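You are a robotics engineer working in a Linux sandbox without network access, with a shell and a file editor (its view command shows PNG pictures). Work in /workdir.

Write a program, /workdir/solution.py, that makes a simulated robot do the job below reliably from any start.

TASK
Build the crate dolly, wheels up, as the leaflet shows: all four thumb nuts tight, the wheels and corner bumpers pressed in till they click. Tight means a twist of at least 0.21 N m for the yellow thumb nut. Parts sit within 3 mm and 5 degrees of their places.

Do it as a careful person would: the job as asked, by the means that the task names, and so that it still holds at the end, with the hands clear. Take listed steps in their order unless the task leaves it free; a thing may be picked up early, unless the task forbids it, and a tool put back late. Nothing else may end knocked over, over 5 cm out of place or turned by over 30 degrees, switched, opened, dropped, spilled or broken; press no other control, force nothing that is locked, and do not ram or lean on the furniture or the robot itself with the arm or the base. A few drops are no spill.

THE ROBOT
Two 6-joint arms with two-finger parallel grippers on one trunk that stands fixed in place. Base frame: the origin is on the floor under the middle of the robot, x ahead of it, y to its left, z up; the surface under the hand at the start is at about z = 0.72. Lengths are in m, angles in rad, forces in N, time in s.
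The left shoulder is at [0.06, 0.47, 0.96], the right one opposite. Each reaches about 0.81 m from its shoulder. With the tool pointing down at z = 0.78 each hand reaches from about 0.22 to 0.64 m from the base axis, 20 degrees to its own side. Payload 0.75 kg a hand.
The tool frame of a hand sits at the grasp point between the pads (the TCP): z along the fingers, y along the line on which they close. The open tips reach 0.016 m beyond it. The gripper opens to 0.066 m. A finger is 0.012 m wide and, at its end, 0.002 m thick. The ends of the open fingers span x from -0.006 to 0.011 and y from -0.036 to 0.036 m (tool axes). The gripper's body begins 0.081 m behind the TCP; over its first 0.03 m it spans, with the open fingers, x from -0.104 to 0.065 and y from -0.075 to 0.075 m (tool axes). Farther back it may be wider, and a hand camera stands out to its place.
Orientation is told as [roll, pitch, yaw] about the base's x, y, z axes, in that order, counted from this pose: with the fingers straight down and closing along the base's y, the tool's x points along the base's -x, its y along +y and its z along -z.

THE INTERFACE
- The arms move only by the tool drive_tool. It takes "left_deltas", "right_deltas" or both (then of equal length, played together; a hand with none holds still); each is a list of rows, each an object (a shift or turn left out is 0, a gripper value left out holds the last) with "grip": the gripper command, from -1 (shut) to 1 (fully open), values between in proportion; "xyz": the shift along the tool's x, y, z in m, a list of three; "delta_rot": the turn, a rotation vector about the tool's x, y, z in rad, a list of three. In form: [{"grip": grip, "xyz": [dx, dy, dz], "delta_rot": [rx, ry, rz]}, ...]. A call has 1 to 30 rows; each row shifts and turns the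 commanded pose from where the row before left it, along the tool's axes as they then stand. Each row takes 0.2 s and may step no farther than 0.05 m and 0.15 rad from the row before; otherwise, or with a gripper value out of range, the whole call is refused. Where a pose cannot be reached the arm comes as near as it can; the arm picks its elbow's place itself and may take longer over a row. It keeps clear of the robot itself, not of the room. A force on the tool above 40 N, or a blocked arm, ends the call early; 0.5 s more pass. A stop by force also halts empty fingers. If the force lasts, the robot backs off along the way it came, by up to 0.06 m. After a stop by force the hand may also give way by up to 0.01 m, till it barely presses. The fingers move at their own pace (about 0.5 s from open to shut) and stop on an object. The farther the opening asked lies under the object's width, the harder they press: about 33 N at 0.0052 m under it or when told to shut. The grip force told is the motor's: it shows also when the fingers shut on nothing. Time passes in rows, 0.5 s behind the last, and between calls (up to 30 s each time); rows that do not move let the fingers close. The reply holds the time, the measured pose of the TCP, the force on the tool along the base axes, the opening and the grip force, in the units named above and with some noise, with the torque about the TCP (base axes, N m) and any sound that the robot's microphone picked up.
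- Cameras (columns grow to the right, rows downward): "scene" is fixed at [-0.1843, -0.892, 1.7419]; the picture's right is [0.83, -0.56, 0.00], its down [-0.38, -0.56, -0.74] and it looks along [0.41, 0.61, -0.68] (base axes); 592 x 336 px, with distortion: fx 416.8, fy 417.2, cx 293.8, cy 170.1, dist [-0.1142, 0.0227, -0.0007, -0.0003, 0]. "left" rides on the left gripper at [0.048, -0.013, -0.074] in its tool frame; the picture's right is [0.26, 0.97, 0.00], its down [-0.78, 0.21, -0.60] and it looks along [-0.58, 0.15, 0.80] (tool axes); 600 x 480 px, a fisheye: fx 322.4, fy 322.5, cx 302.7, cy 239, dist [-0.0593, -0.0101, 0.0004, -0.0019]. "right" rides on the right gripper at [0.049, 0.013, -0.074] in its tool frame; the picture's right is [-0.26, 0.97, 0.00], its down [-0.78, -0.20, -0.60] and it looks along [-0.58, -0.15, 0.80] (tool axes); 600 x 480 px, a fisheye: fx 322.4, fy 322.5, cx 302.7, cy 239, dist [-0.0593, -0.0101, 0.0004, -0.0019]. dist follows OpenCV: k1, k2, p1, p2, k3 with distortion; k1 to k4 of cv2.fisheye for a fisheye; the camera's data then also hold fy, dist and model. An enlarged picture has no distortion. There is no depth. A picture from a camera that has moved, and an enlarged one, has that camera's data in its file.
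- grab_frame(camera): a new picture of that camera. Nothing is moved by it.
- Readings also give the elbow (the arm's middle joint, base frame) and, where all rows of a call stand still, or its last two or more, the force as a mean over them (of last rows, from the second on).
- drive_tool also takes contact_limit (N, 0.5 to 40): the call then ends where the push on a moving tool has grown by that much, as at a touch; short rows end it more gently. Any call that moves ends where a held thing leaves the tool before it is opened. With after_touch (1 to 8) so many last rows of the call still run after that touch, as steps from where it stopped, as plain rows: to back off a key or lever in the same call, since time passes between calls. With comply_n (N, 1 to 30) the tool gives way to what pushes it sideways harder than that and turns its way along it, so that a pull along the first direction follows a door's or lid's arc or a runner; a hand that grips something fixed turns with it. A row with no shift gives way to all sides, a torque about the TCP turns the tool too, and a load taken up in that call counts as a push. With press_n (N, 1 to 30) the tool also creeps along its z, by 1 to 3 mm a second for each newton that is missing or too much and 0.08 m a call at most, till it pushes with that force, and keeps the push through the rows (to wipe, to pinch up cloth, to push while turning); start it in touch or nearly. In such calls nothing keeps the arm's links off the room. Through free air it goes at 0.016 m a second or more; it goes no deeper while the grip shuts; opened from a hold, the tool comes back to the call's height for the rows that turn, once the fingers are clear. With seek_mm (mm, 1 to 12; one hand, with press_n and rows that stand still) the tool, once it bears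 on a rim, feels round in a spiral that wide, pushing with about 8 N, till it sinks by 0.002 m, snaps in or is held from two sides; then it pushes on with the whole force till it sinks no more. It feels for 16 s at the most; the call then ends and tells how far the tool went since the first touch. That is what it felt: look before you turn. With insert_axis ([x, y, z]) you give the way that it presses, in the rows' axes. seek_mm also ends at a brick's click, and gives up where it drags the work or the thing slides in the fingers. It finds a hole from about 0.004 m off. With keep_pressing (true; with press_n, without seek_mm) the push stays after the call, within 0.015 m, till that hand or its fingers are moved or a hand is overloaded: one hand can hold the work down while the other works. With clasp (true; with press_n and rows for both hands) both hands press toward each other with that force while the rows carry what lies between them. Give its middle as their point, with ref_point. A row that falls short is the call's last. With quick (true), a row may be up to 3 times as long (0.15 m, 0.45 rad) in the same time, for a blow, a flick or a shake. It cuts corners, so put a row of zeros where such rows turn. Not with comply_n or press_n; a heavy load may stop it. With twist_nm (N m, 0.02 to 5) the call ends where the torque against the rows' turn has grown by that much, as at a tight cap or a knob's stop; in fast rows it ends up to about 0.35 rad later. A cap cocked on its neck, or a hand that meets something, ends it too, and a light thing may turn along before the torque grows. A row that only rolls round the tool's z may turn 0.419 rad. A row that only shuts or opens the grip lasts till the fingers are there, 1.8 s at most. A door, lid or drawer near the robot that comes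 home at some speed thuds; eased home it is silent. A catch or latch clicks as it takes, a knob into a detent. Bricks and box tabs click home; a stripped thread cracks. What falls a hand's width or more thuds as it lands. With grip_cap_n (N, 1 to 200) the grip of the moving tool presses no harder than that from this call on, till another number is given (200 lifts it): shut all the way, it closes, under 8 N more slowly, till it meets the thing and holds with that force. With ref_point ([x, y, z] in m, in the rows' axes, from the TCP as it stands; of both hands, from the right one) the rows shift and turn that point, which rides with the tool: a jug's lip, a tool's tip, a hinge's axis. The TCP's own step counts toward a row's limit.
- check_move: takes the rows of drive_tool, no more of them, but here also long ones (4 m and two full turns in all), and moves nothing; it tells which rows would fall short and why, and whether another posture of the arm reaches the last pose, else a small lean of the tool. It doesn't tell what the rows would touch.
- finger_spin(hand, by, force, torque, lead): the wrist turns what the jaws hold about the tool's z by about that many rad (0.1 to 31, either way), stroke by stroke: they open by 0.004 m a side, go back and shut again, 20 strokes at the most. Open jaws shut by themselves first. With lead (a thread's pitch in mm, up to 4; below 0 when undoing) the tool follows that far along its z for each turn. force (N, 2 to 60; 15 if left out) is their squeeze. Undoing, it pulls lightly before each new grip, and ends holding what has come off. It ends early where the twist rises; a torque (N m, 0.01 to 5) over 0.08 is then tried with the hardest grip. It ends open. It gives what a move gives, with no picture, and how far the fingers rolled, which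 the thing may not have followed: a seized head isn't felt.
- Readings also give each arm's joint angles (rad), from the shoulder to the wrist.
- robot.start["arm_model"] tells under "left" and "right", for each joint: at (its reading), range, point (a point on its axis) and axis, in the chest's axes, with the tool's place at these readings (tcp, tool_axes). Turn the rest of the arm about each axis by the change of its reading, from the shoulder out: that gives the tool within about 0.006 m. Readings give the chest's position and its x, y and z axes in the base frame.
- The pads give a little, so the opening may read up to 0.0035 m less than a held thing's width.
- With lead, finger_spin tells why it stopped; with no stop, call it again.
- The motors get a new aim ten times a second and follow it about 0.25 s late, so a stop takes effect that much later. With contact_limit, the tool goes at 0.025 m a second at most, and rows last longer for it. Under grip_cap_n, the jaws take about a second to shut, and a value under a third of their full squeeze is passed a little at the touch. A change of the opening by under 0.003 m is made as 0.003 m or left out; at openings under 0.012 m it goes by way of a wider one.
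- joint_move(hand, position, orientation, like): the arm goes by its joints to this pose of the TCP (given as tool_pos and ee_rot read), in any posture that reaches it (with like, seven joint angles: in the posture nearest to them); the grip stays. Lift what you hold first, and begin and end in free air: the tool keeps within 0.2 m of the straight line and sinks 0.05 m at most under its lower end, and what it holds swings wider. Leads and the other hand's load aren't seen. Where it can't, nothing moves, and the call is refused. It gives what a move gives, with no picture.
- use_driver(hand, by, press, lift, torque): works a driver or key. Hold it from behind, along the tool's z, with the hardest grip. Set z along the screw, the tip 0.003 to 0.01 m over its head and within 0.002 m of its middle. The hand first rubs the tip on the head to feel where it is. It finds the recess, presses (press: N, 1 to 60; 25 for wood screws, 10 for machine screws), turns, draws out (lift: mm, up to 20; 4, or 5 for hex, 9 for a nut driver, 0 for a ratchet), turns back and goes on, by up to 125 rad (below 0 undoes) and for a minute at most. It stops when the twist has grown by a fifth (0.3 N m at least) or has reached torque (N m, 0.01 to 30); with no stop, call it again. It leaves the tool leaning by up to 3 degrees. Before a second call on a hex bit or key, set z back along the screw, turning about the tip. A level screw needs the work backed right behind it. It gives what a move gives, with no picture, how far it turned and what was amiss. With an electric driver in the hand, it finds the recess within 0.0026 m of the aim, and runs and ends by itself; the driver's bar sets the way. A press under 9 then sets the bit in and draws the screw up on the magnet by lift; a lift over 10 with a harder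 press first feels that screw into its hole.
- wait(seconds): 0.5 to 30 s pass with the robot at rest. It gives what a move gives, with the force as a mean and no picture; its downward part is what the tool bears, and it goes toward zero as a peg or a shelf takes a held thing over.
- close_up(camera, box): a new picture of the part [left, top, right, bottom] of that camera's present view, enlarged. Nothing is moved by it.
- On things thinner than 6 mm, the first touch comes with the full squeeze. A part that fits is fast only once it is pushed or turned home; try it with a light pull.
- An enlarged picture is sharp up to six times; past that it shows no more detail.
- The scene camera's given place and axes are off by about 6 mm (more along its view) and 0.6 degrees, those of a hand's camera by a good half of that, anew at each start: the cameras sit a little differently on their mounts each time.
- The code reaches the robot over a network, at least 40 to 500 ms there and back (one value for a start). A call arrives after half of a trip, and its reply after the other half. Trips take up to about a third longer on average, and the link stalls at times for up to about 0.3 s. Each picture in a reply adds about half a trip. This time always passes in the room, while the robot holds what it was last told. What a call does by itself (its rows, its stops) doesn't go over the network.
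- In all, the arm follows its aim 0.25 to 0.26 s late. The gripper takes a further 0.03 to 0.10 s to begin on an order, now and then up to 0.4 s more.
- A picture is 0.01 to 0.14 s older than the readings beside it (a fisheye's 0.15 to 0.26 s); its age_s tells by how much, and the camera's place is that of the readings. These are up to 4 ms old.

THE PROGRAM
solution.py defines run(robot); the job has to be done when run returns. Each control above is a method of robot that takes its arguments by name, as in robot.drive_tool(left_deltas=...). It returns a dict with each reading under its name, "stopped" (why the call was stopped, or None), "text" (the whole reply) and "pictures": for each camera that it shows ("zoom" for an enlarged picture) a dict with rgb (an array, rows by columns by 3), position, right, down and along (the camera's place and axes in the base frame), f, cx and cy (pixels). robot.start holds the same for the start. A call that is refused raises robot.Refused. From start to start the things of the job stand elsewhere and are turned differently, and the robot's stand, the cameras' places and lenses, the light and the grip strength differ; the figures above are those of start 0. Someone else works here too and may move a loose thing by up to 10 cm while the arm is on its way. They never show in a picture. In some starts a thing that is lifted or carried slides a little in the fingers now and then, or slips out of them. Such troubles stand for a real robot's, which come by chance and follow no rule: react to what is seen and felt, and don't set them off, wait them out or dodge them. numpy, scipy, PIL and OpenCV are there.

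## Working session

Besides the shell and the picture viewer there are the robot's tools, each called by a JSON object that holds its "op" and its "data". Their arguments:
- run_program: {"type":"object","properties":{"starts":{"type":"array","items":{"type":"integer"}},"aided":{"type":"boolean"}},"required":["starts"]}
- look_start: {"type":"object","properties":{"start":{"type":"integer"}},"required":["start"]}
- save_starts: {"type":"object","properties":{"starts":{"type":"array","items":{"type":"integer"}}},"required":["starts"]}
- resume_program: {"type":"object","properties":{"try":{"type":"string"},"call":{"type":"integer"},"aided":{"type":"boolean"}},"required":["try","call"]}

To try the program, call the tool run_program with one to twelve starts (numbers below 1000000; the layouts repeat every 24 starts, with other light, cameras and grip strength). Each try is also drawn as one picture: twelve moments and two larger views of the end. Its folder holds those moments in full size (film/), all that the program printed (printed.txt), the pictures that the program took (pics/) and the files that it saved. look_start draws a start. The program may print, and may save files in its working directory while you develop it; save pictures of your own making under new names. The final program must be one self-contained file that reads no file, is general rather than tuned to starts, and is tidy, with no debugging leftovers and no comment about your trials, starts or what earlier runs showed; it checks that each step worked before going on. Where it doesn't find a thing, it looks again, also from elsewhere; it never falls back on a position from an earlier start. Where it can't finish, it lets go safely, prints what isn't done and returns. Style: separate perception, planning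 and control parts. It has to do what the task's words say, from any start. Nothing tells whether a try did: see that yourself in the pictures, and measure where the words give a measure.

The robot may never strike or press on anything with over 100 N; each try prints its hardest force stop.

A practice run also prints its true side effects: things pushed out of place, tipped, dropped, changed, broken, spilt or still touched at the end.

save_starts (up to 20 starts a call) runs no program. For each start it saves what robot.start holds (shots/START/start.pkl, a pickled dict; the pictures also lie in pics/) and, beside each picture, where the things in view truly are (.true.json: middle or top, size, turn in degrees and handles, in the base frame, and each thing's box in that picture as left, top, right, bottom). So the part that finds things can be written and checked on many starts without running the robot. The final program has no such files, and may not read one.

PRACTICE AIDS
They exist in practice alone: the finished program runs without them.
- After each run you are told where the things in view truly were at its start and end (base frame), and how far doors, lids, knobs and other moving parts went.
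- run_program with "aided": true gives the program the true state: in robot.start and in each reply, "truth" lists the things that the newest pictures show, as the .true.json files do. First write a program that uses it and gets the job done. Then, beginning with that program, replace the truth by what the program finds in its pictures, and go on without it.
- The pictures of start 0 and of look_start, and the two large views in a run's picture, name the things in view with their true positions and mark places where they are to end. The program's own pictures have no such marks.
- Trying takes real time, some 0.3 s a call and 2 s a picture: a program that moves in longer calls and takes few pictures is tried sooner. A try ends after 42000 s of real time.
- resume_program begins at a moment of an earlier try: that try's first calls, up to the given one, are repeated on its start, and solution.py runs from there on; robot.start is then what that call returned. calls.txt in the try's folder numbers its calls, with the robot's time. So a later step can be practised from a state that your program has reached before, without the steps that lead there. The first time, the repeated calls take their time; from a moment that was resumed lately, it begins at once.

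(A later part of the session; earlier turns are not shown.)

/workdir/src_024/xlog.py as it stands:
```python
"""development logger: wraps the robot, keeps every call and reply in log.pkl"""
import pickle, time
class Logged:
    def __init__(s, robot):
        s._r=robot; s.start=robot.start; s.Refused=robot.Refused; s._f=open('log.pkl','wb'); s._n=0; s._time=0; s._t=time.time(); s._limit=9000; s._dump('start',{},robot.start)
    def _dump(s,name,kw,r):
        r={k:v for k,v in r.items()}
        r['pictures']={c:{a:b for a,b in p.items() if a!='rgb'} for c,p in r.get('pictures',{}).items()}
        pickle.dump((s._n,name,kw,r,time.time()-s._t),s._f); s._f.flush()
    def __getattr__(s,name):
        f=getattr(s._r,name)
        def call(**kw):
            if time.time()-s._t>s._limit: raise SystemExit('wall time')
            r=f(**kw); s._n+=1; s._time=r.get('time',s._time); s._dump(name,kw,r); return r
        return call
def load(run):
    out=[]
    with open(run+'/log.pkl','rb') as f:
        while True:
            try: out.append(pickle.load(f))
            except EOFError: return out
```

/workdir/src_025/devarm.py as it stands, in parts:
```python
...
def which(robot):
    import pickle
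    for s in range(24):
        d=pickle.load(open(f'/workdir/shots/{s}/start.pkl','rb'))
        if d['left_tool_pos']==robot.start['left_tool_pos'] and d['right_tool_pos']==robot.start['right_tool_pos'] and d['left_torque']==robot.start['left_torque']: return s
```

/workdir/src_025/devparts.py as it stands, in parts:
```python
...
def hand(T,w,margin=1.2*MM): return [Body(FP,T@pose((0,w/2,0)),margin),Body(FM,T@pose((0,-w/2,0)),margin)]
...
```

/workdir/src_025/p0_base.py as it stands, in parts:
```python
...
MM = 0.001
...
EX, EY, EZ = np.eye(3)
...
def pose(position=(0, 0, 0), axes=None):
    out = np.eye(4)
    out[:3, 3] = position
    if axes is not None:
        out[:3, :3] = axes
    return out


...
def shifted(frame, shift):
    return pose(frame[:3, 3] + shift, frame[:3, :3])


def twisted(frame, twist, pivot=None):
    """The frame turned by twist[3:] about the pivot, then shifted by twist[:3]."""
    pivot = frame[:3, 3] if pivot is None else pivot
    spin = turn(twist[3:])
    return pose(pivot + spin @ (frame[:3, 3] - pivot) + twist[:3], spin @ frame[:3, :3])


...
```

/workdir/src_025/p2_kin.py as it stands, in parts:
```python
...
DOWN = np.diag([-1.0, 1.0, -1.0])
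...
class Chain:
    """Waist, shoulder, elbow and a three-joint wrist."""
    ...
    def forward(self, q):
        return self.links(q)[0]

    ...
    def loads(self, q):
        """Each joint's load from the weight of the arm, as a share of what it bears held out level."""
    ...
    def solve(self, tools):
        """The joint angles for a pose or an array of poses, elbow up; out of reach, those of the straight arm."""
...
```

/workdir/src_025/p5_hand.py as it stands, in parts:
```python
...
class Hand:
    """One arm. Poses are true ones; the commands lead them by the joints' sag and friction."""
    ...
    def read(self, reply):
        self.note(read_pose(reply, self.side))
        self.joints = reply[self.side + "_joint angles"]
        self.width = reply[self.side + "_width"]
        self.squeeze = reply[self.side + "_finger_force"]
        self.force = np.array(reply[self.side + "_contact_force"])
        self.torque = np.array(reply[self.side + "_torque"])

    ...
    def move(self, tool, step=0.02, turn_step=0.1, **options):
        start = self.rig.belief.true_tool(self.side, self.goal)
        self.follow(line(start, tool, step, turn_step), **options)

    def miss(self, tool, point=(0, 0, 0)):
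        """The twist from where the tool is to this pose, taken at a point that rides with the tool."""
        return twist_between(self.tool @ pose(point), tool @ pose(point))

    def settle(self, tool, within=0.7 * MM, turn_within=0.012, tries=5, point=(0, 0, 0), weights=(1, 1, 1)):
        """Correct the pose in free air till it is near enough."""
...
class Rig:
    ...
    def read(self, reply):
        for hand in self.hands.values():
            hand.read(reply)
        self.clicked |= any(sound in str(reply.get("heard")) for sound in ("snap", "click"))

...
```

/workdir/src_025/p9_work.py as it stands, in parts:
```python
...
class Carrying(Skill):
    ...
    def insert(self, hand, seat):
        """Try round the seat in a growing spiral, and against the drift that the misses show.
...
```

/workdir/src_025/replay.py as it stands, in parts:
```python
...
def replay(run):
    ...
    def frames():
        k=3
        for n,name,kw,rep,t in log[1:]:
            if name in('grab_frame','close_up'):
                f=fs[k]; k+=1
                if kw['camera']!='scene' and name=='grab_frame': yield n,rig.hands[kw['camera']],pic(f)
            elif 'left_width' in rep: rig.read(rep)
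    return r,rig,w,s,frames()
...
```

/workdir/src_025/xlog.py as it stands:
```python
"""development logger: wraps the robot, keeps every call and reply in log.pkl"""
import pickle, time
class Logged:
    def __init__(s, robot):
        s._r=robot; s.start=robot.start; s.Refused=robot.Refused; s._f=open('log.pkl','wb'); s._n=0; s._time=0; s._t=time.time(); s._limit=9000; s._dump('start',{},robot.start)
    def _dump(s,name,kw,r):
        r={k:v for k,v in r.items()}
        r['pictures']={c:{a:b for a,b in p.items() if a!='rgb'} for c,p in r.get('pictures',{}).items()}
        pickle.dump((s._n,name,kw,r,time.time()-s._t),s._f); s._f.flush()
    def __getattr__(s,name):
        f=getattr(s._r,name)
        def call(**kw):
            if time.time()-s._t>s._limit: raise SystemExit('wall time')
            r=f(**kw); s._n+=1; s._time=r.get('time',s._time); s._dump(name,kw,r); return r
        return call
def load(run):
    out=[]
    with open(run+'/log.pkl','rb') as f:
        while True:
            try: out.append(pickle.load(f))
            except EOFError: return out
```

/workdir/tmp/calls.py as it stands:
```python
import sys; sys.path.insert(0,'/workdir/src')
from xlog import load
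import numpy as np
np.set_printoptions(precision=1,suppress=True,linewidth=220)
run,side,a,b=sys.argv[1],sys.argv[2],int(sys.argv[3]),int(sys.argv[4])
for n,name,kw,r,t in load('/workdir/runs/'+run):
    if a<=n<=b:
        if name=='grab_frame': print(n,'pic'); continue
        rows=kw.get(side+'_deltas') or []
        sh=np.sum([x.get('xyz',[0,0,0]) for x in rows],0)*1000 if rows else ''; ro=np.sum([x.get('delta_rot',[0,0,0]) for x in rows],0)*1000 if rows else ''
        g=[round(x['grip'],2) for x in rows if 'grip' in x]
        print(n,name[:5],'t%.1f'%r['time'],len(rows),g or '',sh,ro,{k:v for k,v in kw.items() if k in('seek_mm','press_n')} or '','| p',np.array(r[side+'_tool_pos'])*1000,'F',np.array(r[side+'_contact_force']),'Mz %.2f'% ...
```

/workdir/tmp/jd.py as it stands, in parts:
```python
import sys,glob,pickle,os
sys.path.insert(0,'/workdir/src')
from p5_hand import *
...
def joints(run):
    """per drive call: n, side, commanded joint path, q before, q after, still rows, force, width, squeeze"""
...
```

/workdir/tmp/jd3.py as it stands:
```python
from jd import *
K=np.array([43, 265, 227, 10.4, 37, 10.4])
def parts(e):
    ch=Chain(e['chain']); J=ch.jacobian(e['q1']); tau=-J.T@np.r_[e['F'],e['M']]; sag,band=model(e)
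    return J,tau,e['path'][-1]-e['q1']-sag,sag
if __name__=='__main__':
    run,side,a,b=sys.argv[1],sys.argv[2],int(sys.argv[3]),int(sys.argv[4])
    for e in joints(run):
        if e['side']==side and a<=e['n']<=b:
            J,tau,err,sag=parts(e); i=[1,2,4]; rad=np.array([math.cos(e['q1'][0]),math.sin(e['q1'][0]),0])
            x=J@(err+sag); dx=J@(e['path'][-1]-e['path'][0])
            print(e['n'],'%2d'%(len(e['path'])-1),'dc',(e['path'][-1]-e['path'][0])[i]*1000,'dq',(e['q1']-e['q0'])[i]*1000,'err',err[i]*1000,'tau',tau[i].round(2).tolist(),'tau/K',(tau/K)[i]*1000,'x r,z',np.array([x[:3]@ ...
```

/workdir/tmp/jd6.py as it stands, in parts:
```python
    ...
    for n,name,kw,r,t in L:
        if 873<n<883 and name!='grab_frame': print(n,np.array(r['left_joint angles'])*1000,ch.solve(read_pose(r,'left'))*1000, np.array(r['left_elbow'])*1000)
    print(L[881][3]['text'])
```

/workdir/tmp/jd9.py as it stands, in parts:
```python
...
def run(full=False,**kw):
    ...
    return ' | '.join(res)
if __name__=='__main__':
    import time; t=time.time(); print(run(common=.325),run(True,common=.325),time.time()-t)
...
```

```bash
cd /workdir/tmp; cat > js.py <<'EOF'
import sys; sys.path.insert(0,'/workdir/src')
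from p5_hand import *
import p5_hand
np.set_printoptions(precision=2,suppress=True,linewidth=220)
class B:
    def __init__(s,ch): s.chains={'left':ch}
    def follow(s,side,q): pass
    def true_tool(s,side,q): return s.chains[side].forward(q)
    def reading_for(s,side,tool): return s.chains[side].solve(tool)
class SimRig:
    def __init__(s,rng,tool,cls,noise=1.):
        s.ch=Chain((0.06,0.47,0.96)); s.belief=B(s.ch); s.rng=rng; s.q=s.ch.solve(tool); s.n=np.zeros(6); s.k=noise*rng.uniform(.6,1.4)
        s.bs=np.exp(.2*rng.standard_normal(6)); s.off=rng.standard_normal(6)*[1.5,3,2,2,2,2]*1e-3
        s.robot=type('r',(),{})(); s.robot.start=s.reply(); s.hand=cls(s,'left'); s.calls=0; s.log=[]
    def reply(s):
        t=s.ch.forward(s.q); a=Rotation.from_matrix(t[:3,:3]@DOWN).as_euler('xyz')
        return {'left_ee_rot':(a+4e-4*s.rng.standard_normal(3)).round(3),'left_tool_pos':(t[:3,3]+1e-4*s.rng.standard_normal(3)).round(4),'left_joint angles':[],'left_width':.04,'left_finger_force':0,'left_contact_force':[0,0,0],'left_torque':[0,0,0]}
    def drive(s,commands,still=1,width=None,quick=False):
        cs=commands[s.hand]; cs=cs+[cs[-1]]*(still+1); loads=s.ch.loads(s.q); s.calls+=1
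        sag,band=Hand.SAG[0]+Hand.SAG[1]*loads+s.off,(BAND0[0]+BAND0[1]*np.abs(loads))*s.bs
        for c in cs:
            s.n=.8*s.n+.6*s.k*s.rng.standard_normal(6)*[.7e-3,.7e-3,.7e-3,2.6e-3,2.6e-3,2.6e-3]
            a=s.ch.solve(twisted(c,s.n))-sag; s.q=s.q+.6*(np.clip(s.q,a-band,a+band)-s.q)
        s.hand.command=cs[-1]; s.hand.read(s.reply()); s.log.append(s.ch.forward(s.q))
BAND0=Hand.BAND.copy()
def tool_at(bend):
    ch=Chain((0.06,0.47,0.96)); d=math.sqrt(ch.UPPER**2+ch.FORE**2+2*ch.UPPER*ch.FORE*math.cos(bend))
    return pose((0.06+d*.6,0.47-d*.8,0.77),DOWN)
def trial(cls,bend,n=60):
    rng=np.random.default_rng(1); M=[];F=[];C=[]
    for k in range(n):
        t=tool_at(bend); r=SimRig(rng,shifted(t,.03*EZ),cls); h=r.hand; h.move(t,step=.008)
        for rep in range(8):
            g=shifted(t,rng.standard_normal(3)*.5e-3+EZ*.004*(rep%2)); h.move(g,step=.004); r.log=[]; c=r.calls
            try: h.settle(g,within=.9*MM,turn_within=.015,tries=3)
            except Trouble: pass
            M+=[np.linalg.norm(x[:3,3]-g[:3,3])*1e3 for x in r.log]; F.append(np.linalg.norm(h.miss(g)[:3])*1e3); C.append(r.calls-c)
    return 'miss %s final %s calls %.2f'%(np.percentile(M,[50,90,99,100]),np.percentile(F,[50,90,99,100]),np.mean(C))
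V=np.array([0,1,-2,0,1,0.])
def variant(common=.39,own=.2,split=.75,lim=.5,rev=1.2e-3,bs=(1,1,1,1,1,1),sing=None):
    class H(Hand):
        REVERSAL=rev; BAND=BAND0*bs
        def learn_lag(self):
            short=self.goal-self.q; r=split*V*(V@short)/6; s=np.clip(short-r,-.02,.02)
            off,wid=self.trim.mean(0),(self.trim[1]-self.trim[0])/2
            off=np.clip(off+common*s+np.clip((common if sing is None else sing)*r,-.02,.02),-.035,.035); band=BAND0[0]+BAND0[1]*.8
            wid=np.clip(wid+own/2*s*self.way,-lim*band,lim*band)
            self.trim=np.array([off-wid,off+wid]); self.goal=self.q
    return H
if __name__=='__main__':
    bend=float(sys.argv[1]); print(bend,'now',trial(Hand,bend))
    for kw in eval(sys.argv[2]): print(trial(variant(**kw),bend),kw,flush=True)
EOF
V='[{},dict(rev=3e-3),dict(rev=np.array([1.2,2,5,2,3,2])*1e-3),dict(rev=np.array([1.2,4,10,3,5,3])*1e-3),dict(bs=(1,1,.6,1,.5,1)),dict(bs=(1,.85,.6,1,.5,1)),dict(common=.25),dict(common=.25,bs=(1,.85,.6,1,.5,1)),dict(sing=.15,split=1),dict(own=0)]'; (python3 js.py .5 "$V" >o1.txt & python3 js.py 1.2 "$V" > o2.txt; wait); cat o1.txt o2.txt
```

```text
0.5 now miss [1.39 3.36 6.78 9.8 ] final [0.79 2.38 5.9  9.74] calls 1.88
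miss [ 1.4   3.19  5.69 11.19] final [ 0.78  2.32  5.27 11.11] calls 1.85 {}
miss [1.46 3.41 5.94 9.7 ] final [0.82 2.56 5.48 6.3 ] calls 1.95 {'rev': 0.003}
miss [1.42 3.4  5.68 8.46] final [0.81 2.69 4.59 6.22] calls 1.90 {'rev': array([0.  , 0.  , 0.01, 0.  , 0.  , 0.  ])}
miss [1.48 3.39 6.06 6.95] final [0.81 2.62 4.83 6.98] calls 1.97 {'rev': array([0.  , 0.  , 0.01, 0.  , 0.01, 0.  ])}
miss [1.32 3.12 5.62 7.63] final [0.78 2.18 4.24 5.92] calls 1.74 {'bs': (1, 1, 0.6, 1, 0.5, 1)}
miss [ 1.25  2.98  5.58 10.77] final [0.76 1.88 4.42 5.6 ] calls 1.75 {'bs': (1, 0.85, 0.6, 1, 0.5, 1)}
miss [1.33 2.92 5.5  7.96] final [0.77 2.21 4.61 6.66] calls 1.81 {'common': 0.25}
miss [1.38 3.16 6.22 9.94] final [0.78 2.07 4.94 9.89] calls 1.91 {'common': 0.25, 'bs': (1, 0.85, 0.6, 1, 0.5, 1)}
miss [1.39 3.18 6.16 9.52] final [0.81 2.37 4.93 7.07] calls 2.01 {'sing': 0.15, 'split': 1}
miss [ 1.58  3.87  6.66 10.22] final [ 0.86  2.95  5.73 10.  ] calls 2.06 {'own': 0}
1.2 now miss [1.05 1.95 3.09 3.68] final [0.7  1.38 2.87 3.21] calls 1.47
miss [0.99 1.89 3.28 4.85] final [0.69 1.22 2.65 3.72] calls 1.43 {}
miss [1.19 2.32 3.65 4.74] final [0.77 1.74 2.79 4.49] calls 1.78 {'rev': 0.003}
miss [1.14 2.21 3.79 4.98] final [0.75 1.46 2.76 4.69] calls 1.61 {'rev': array([0.  , 0.  , 0.01, 0.  , 0.  , 0.  ])}
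miss [1.29 2.62 3.77 5.07] final [0.8  1.88 3.36 3.63] calls 1.99 {'rev': array([0.  , 0.  , 0.01, 0.  , 0.01, 0.  ])}
miss [1.04 1.97 3.44 4.96] final [0.69 1.23 2.36 3.64] calls 1.47 {'bs': (1, 1, 0.6, 1, 0.5, 1)}
miss [1.03 2.   3.52 5.75] final [0.68 1.24 2.56 4.26] calls 1.49 {'bs': (1, 0.85, 0.6, 1, 0.5, 1)}
miss [1.07 1.91 3.38 4.29] final [0.72 1.26 2.42 4.15] calls 1.55 {'common': 0.25}
miss [1.08 2.17 3.37 4.  ] final [0.74 1.36 2.84 3.63] calls 1.65 {'common': 0.25, 'bs': (1, 0.85, 0.6, 1, 0.5, 1)}
miss [1.04 2.06 3.72 5.2 ] final [0.69 1.24 2.96 3.62] calls 1.50 {'sing': 0.15, 'split': 1}
miss [1.21 2.63 4.67 5.57] final [0.75 1.74 3.75 4.87] calls 1.80 {'own': 0}
```

```bash
cd /workdir/tmp; cat > jd10.py <<'EOF'
from jd9 import *
base=dict(common=.4,own=.22,own2=.22,split=.75,sing=.4,half=.7,halfb=.35,b1=1.35,b5=.55,b3=.9,b4=.85,frac=.85,lim=10)
print(run(common=.325,frac=.85))
for kw in [{},dict(half=.5,halfb=.5),dict(half=.6,halfb=.6),dict(split=0),dict(split=1),dict(b1=1,b5=1,b3=1,b4=1),dict(b1=1),dict(b5=1),dict(lim=.5),dict(lim=1),dict(lim=2),dict(own=.35,own2=.35),dict(own=.1,own2=.1),dict(halfb=0)]:
    print('%.3f'%run(**{**base,**kw}),run(True,**{**base,**kw})[:54],kw)
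EOF
python3 jd10.py; grep -n "def strain" -A22 ../src/p7_room.py ../src/p8_plan.py; grep -n "trim" ../src/p*.py
```

```text
1.8996943751071738
1.729 xy 1.08 4.02 z 1.43 6.09 | xy 0.97 3.27 z 1.02 4.07 |  {}
1.745 xy 1.08 4.01 z 1.42 6.09 | xy 0.97 3.24 z 1.04 4.17 |  {'half': 0.5, 'halfb': 0.5}
1.737 xy 1.08 4.00 z 1.43 6.09 | xy 0.98 3.31 z 1.03 4.11 |  {'half': 0.6, 'halfb': 0.6}
1.785 xy 1.13 4.15 z 1.50 6.36 | xy 1.01 3.48 z 1.08 4.32 |  {'split': 0}
1.736 xy 1.09 4.19 z 1.44 6.04 | xy 0.97 3.23 z 1.02 4.02 |  {'split': 1}
1.739 xy 1.09 4.07 z 1.43 6.05 | xy 0.99 3.36 z 1.03 4.13 |  {'b1': 1, 'b5': 1, 'b3': 1, 'b4': 1}
1.734 xy 1.08 4.03 z 1.43 6.09 | xy 0.98 3.28 z 1.02 4.07 |  {'b1': 1}
1.734 xy 1.08 4.02 z 1.43 6.04 | xy 0.98 3.27 z 1.02 4.05 |  {'b5': 1}
1.736 xy 1.09 4.36 z 1.45 6.10 | xy 0.97 3.33 z 1.02 4.06 |  {'lim': 0.5}
1.733 xy 1.08 4.10 z 1.43 6.09 | xy 0.97 3.35 z 1.02 4.07 |  {'lim': 1}
1.729 xy 1.08 4.02 z 1.43 6.09 | xy 0.97 3.35 z 1.02 4.07 |  {'lim': 2}
1.738 xy 1.08 3.96 z 1.43 6.09 | xy 0.99 3.26 z 1.03 4.07 |  {'own': 0.35, 'own2': 0.35}
1.740 xy 1.08 4.18 z 1.43 6.03 | xy 0.97 3.35 z 1.02 4.10 |  {'own': 0.1, 'own2': 0.1}
1.732 xy 1.07 4.11 z 1.43 6.04 | xy 0.97 3.20 z 1.03 4.11 |  {'halfb': 0}
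../src/p8_plan.py:13:def strain(chain, tools, slack=0.0):
../src/p8_plan.py-14-    """How awkward each pose is for the arm; endless where the arm cannot take it."""
../src/p8_plan.py-15-    q, stretch = chain.solve(tools), chain.stretch(tools)
../src/p8_plan.py-16-    lean = np.arccos(np.clip(-tools[..., 2, 2], -1, 1))
../src/p8_plan.py-17-    cost = ((lean / (30 * DEG)) ** 2 + 0.5 * q[..., 3] ** 2 + 1.5 * ramp(stretch, 0.575, LONGEST)
../src/p8_plan.py-18-            + ramp(stretch, 0.26, 0.18) + ramp(np.abs(q[..., 5]), 2.2, 2.9)
../src/p8_plan.py-19-            + ramp(q[..., 4], 0.6, 0.3) + ramp(q[..., 4], 1.9, 2.1))
../src/p8_plan.py-20-    hovering = np.linalg.norm(chain.wrist(tools) + HOVER * EZ, axis=-1)
../src/p8_plan.py-21-    possible = (chain.allows(q, 0.06 - 12 * slack) & (np.maximum(stretch, hovering - 3 * MM) < LONGEST + slack)
../src/p8_plan.py-22-                & (np.abs(q[..., 3]) < 1.7 + 25 * slack) & (lean < 66 * DEG + 25 * slack))
../src/p8_plan.py-23-    return np.where(possible, cost, np.inf)
../src/p8_plan.py-24-
../src/p8_plan.py-25-
../src/p8_plan.py-26-def pose_costs(hand, kind, tools, fingers, relief, slack=0.0):
../src/p8_plan.py-27-    """The cost of coming straight down to each of these poses; the slack eases the limits."""
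../src/p8_plan.py-28-    level = np.abs(tools[..., 2, 1]) < MOST_ROLL.get(kind, 0.25) + 20 * slack
../src/p8_plan.py-29-    costs = np.where(level, strain(hand.chain, tools, slack), np.inf)
../src/p8_plan.py-30-    left = np.isfinite(costs)
../src/p8_plan.py-31-    gaps = relief.gaps(tools[left], BODY_POINTS[hand.side], Relief.WIDE)
../src/p8_plan.py-32-    costs[left] += np.where(gaps < 9 * MM - 1.5 * slack, np.inf, 2 * ramp(gaps, 22 * MM, 9 * MM))
../src/p8_plan.py-33-    left = np.isfinite(costs)
../src/p8_plan.py-34-    costs[left] += relief.crowding(tools[left], fingers, 0.5 * MM - slack)
../src/p8_plan.py-35-    return costs
../src/p5_hand.py:38:        self.trim = np.zeros((2, 6))
../src/p5_hand.py:71:        return sag + band * self.way + (1 - share) * self.trim[0] + share * self.trim[1]
../src/p5_hand.py:97:        self.trim += short * (0.15 + 0.35 * np.array([1 - share, share]))
../src/p5_hand.py:98:        self.trim = np.clip(self.trim, -0.035, 0.035)
../src/p5_hand.py:151:                self.trim *= 0
../src/p9_work.py:30:        hand.trim *= 0.5
```

```bash
cd /workdir/tmp; grep -n "TROUBLE" ../runs/02[4-6]_*/x.txt | grep -v start112 | sed 's/..\/runs\///; s/\/x.txt:[0-9]*//' | cut -c1-110
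```

```text
024_start84:1065 TROUBLE the wheel cannot be put there as it is held 
024_start85:1250 TROUBLE something is in the way of the hand 
024_start86:1331 TROUBLE something is in the way of the hand 
024_start87:1004 TROUBLE the deck is not where it was 
024_start87:1111 TROUBLE the far left bumper does not go on 
024_start87:1223 TROUBLE the bumper lies otherwise than it seemed 
024_start88:82 TROUBLE stopped in row 5 (right hand): the held thing left the tool; the commanded pose is now 
024_start88:174 TROUBLE the fingers did not close on the brace 
024_start88:183 TROUBLE something is in the way of the hand 
024_start88:194 TROUBLE the fingers did not close on the brace 
024_start88:205 TROUBLE the fingers did not close on the brace 
024_start88:215 TROUBLE the fingers did not close on the brace 
024_start88:224 TROUBLE the fingers did not close on the brace 
024_start88:233 TROUBLE the fingers did not close on the brace 
024_start88:242 TROUBLE the fingers did not close on the brace 
024_start88:253 TROUBLE the fingers did not close on the brace 
024_start88:263 TROUBLE the fingers did not close on the brace 
024_start88:275 TROUBLE the fingers did not close on the brace 
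024_start90:284 TROUBLE stopped in row 23 (right hand): the force on the tool passed its limit at 40 N (the re
024_start90:286 TROUBLE stopped in row 6 (right hand): the force on the tool passed its limit at 40 N (the rea
024_start90:288 TROUBLE stopped in row 6 (right hand): the force on the tool passed its limit at 40 N (the rea
024_start90:290 TROUBLE stopped in row 7 (right hand): the force on the tool passed its limit at 40 N (the rea
024_start90:292 TROUBLE stopped in row 7 (right hand): the force on the tool passed its limit at 40 N (the rea
024_start90:294 TROUBLE stopped in row 7 (right hand): the arm was blocked (hand on something outside); the co
024_start90:296 TROUBLE stopped in row 8 (right hand): the arm was blocked; the commanded pose is now the meas
024_start90:333 TROUBLE stopped in row 12 (right hand): the force on the tool passed its limit at 57 N (the re
024_start90:335 TROUBLE stopped in row 4 (right hand): the force on the tool passed its limit at 49 N (the rea
024_start90:337 TROUBLE stopped in row 12 (right hand): the arm was blocked (hand on something outside); the c
024_start90:339 TROUBLE stopped in row 7 (right hand): the force on the tool passed its limit at 53 N (the rea
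024_start90:437 TROUBLE stopped in row 13 (right hand): the force on the tool passed its limit at 54 N (the re
024_start91:233 TROUBLE the fork is no longer there 
024_start93:79 TROUBLE stopped in row 10 (left hand): the held thing left the tool; the commanded pose is now 
024_start93:133 TROUBLE stopped in row 7 (left hand): the held thing left the tool; the commanded pose is now 
024_start94:284 TROUBLE the fork is no longer there 
024_start95:1182 TROUBLE stopped in row 15 (right hand): the held thing left the tool; the commanded pose is n
025_start100:99 TROUBLE the fork is no longer there 
025_start102:1029 TROUBLE the bumper is no longer there 
025_start102:1221 TROUBLE the near right bumper is not on its seat 
025_start103:1104 TROUBLE the bumper is no longer there 
025_start105:190 TROUBLE stopped in row 5 (right hand): the held thing left the tool; the commanded pose is no
025_start106:958 TROUBLE the near right wheel has not clicked 
025_start106:998 TROUBLE the wheel has slid too far in the hand 
025_start107:195 TROUBLE the fork has slid too far in the hand 
025_start107:1042 TROUBLE the bumper is no longer there 
025_start96:707 TROUBLE the nut is no longer there 
025_start98:166 TROUBLE the far brace does not go on 
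025_start99:199 TROUBLE the fork is no longer there 
025_start99:933 TROUBLE the wheel has slid too far in the hand 
026_start108:255 TROUBLE stopped in row 11 (left hand): the held thing left the tool; the commanded pose is no
026_start108:403 TROUBLE the fork lies otherwise than it seemed 
026_start109:178 TROUBLE the fork is no longer there 
026_start109:1113 TROUBLE the deck is not where it was 
026_start110:1174 TROUBLE the bumper has slid too far in the hand 
026_start110:1368 TROUBLE the bumper has slid too far in the hand 
026_start113:1214 TROUBLE the bumper is no longer there 
026_start114:137 TROUBLE the fingers did not close on the brace 
026_start114:268 TROUBLE stopped in row 9 (right hand): the held thing left the tool; the commanded pose is no
026_start114:1093 TROUBLE the wheel is no longer there 
026_start115:205 TROUBLE the fingers did not close on the brace 
026_start115:1176 TROUBLE the wheel is no longer there 
026_start116:855 TROUBLE the wheel is no longer there 
026_start117:275 TROUBLE the far brace does not go on 
026_start117:1365 TROUBLE the near right bumper does not go on 
026_start118:894 TROUBLE something is in the way of the hand 
026_start118:931 TROUBLE something is in the way of the hand 
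026_start119:999 TROUBLE the bumper is no longer there 
026_start119:1064 TROUBLE the far right bumper does not go on 
```

```bash
cd /workdir/tmp; python3 jd3.py 026_start118 left 888 894 | sed 's/tau.*x r/x r/'; python3 calls.py 026_start118 left 888 894 | cut -d'|' -f2;  python3 calls.py 026_start118 left 927 931 | cut -d'|' -f2; grep -n "LONGEST" ../src/p*.py; cat > jd11.py <<'EOF'
from jd6 import *
import re
from collections import defaultdict
D=defaultdict(list)
for d in sorted(glob.glob('/workdir/runs/02[5-6]_*')):
    run=d.split('/')[-1]; J={(e['n'],e['side']):e for e in joints(run)}; step=None
    for l in open(d+'/x.txt'):
        w=l.split()
        if len(w)<2: continue
        if w[1]=='STEP': step=w[2:]
        if step and len(step)>2 and w[1] in('lined','on','at','press') and (int(w[0]),step[1]) in J:
            name=' '.join(step[-2:-1]) if step[0]=='carry' else step[3]
            D[(step[2],w[1],name if w[1]!='at' else '')].append(J[int(w[0]),step[1]]['q1'][2]-.1974)
for k,v in sorted(D.items()): print(k,len(v),np.percentile(v,[2,10,50,90]).round(2).tolist())
EOF
python3 jd11.py
```

```text
888  2 dc [ 1.1 -9.8  4.6] dq [  7.6 -23.1  15.8] err [ 35.7 -40.7  14.9] x r,z [7.2 8.9] bend 0.42
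889  2 dc [-50.6  -1.9  -8.4] dq [-17.3  -2.6  -8.6] err [  2.5 -39.9  15.1] x r,z [12.  28.1] bend 0.42
890  6 dc [ 62.7  38.7 -26.3] dq [ 23.   53.4 -38.7] err [ 42.1 -54.8  27.5] x r,z [7.8 9.1] bend 0.47
891  2 dc [  1.  -25.9   7.2] dq [ 2.  -8.7  3.9] err [ 41.1 -72.   30.9] x r,z [11.7 14.5] bend 0.46
892  2 dc [-0.7  0.   5.1] dq [-0.6 -1.8  3.3] err [ 41.  -70.2  32.7] x r,z [10.8 14.1] bend 0.46
 p [463.1  60.  791.7] F [-12.9  15.1   1.8] Mz 0.02 w 42.1 q6 1.494  
 p [466.3  55.9 802.3] F [ 0.7 -1.3 -6.1] Mz -0.04 w 42.1 q6 1.489  
 p [458.6  62.  773.5] F [-12.   14.    1.2] Mz -0.03 w 42.1 q6 1.445  
 p [459.   60.8 774.8] F [-7.1  6.1  0.2] Mz -0.01 w 42.1 q6 1.450  
 p [459.5  61.4 775.7] F [-7.7  8.7 -1. ] Mz -0.01 w 42.1 q6 1.456  
 p [459.7  61.4 775.9] F [-6.   5.4 -0.7] Mz -0.01 w 42.1 q6 1.456  
 p [459.9  61.4 776.2] F [-5.  5.  0.] Mz 0.01 w 42.1 q6 1.456  
927 pic
 p [461.1  59.8 777.5] F [ 2.7 -4.4  0.2] Mz -0.03 w 41.8 q6 1.468  
 p [460.6  60.4 776.9] F [-13.5  14.1   2. ] Mz -0.01 w 41.8 q6 1.482  
 p [460.8  60.4 777. ] F [-12.2  13.    2.3] Mz -0.05 w 41.8 q6 1.482  
 p [460.9  60.4 776.9] F [-11.   11.8   1.2] Mz 0.06 w 41.8 q6 1.484  
../src/p8_plan.py:9:LONGEST = 0.597
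../src/p8_plan.py:17:    cost = ((lean / (30 * DEG)) ** 2 + 0.5 * q[..., 3] ** 2 + 1.5 * ramp(stretch, 0.575, LONGEST)
../src/p8_plan.py:21:    possible = (chain.allows(q, 0.06 - 12 * slack) & (np.maximum(stretch, hovering - 3 * MM) < LONGEST + slack)
../src/p8_plan.py:59:    return shifted(tool, -unit(chain.wrist(tool)) * max(0, chain.stretch(tool) - LONGEST - 3 * MM))
('brace', 'at', '') 74 [0.62, 0.7, 1.38, 1.88]
('brace', 'lined', 'to') 97 [0.4, 0.48, 0.63, 0.85]
('bumper', 'at', '') 99 [0.57, 0.64, 1.29, 1.96]
('bumper', 'lined', 'far') 66 [0.43, 0.55, 0.82, 1.15]
('bumper', 'lined', 'near') 63 [0.83, 1.09, 1.46, 1.72]
('bumper', 'press', 'far') 129 [0.61, 0.65, 0.97, 1.14]
('bumper', 'press', 'near') 113 [0.75, 1.09, 1.43, 1.69]
('fork', 'at', '') 108 [0.6, 0.7, 1.34, 1.8]
('fork', 'lined', 'far') 59 [0.38, 0.51, 0.78, 1.03]
('fork', 'lined', 'near') 55 [0.79, 0.98, 1.45, 1.58]
('nut', 'at', '') 99 [0.66, 1.07, 1.75, 2.01]
('nut', 'lined', 'far') 105 [0.6, 0.64, 0.8, 1.05]
('nut', 'lined', 'near') 76 [0.62, 0.71, 1.25, 1.49]
('nut', 'on', 'far') 367 [0.39, 0.44, 0.61, 0.8]
('nut', 'on', 'near') 367 [0.46, 0.74, 1.18, 1.4]
('wheel', 'at', '') 99 [0.63, 0.74, 0.91, 1.49]
('wheel', 'lined', 'far') 47 [0.37, 0.78, 1.17, 1.56]
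('wheel', 'lined', 'near') 48 [0.61, 1.29, 1.69, 1.83]
('wheel', 'press', 'far') 114 [0.52, 0.61, 0.95, 1.27]
('wheel', 'press', 'near') 121 [0.9, 1.19, 1.51, 1.86]
```

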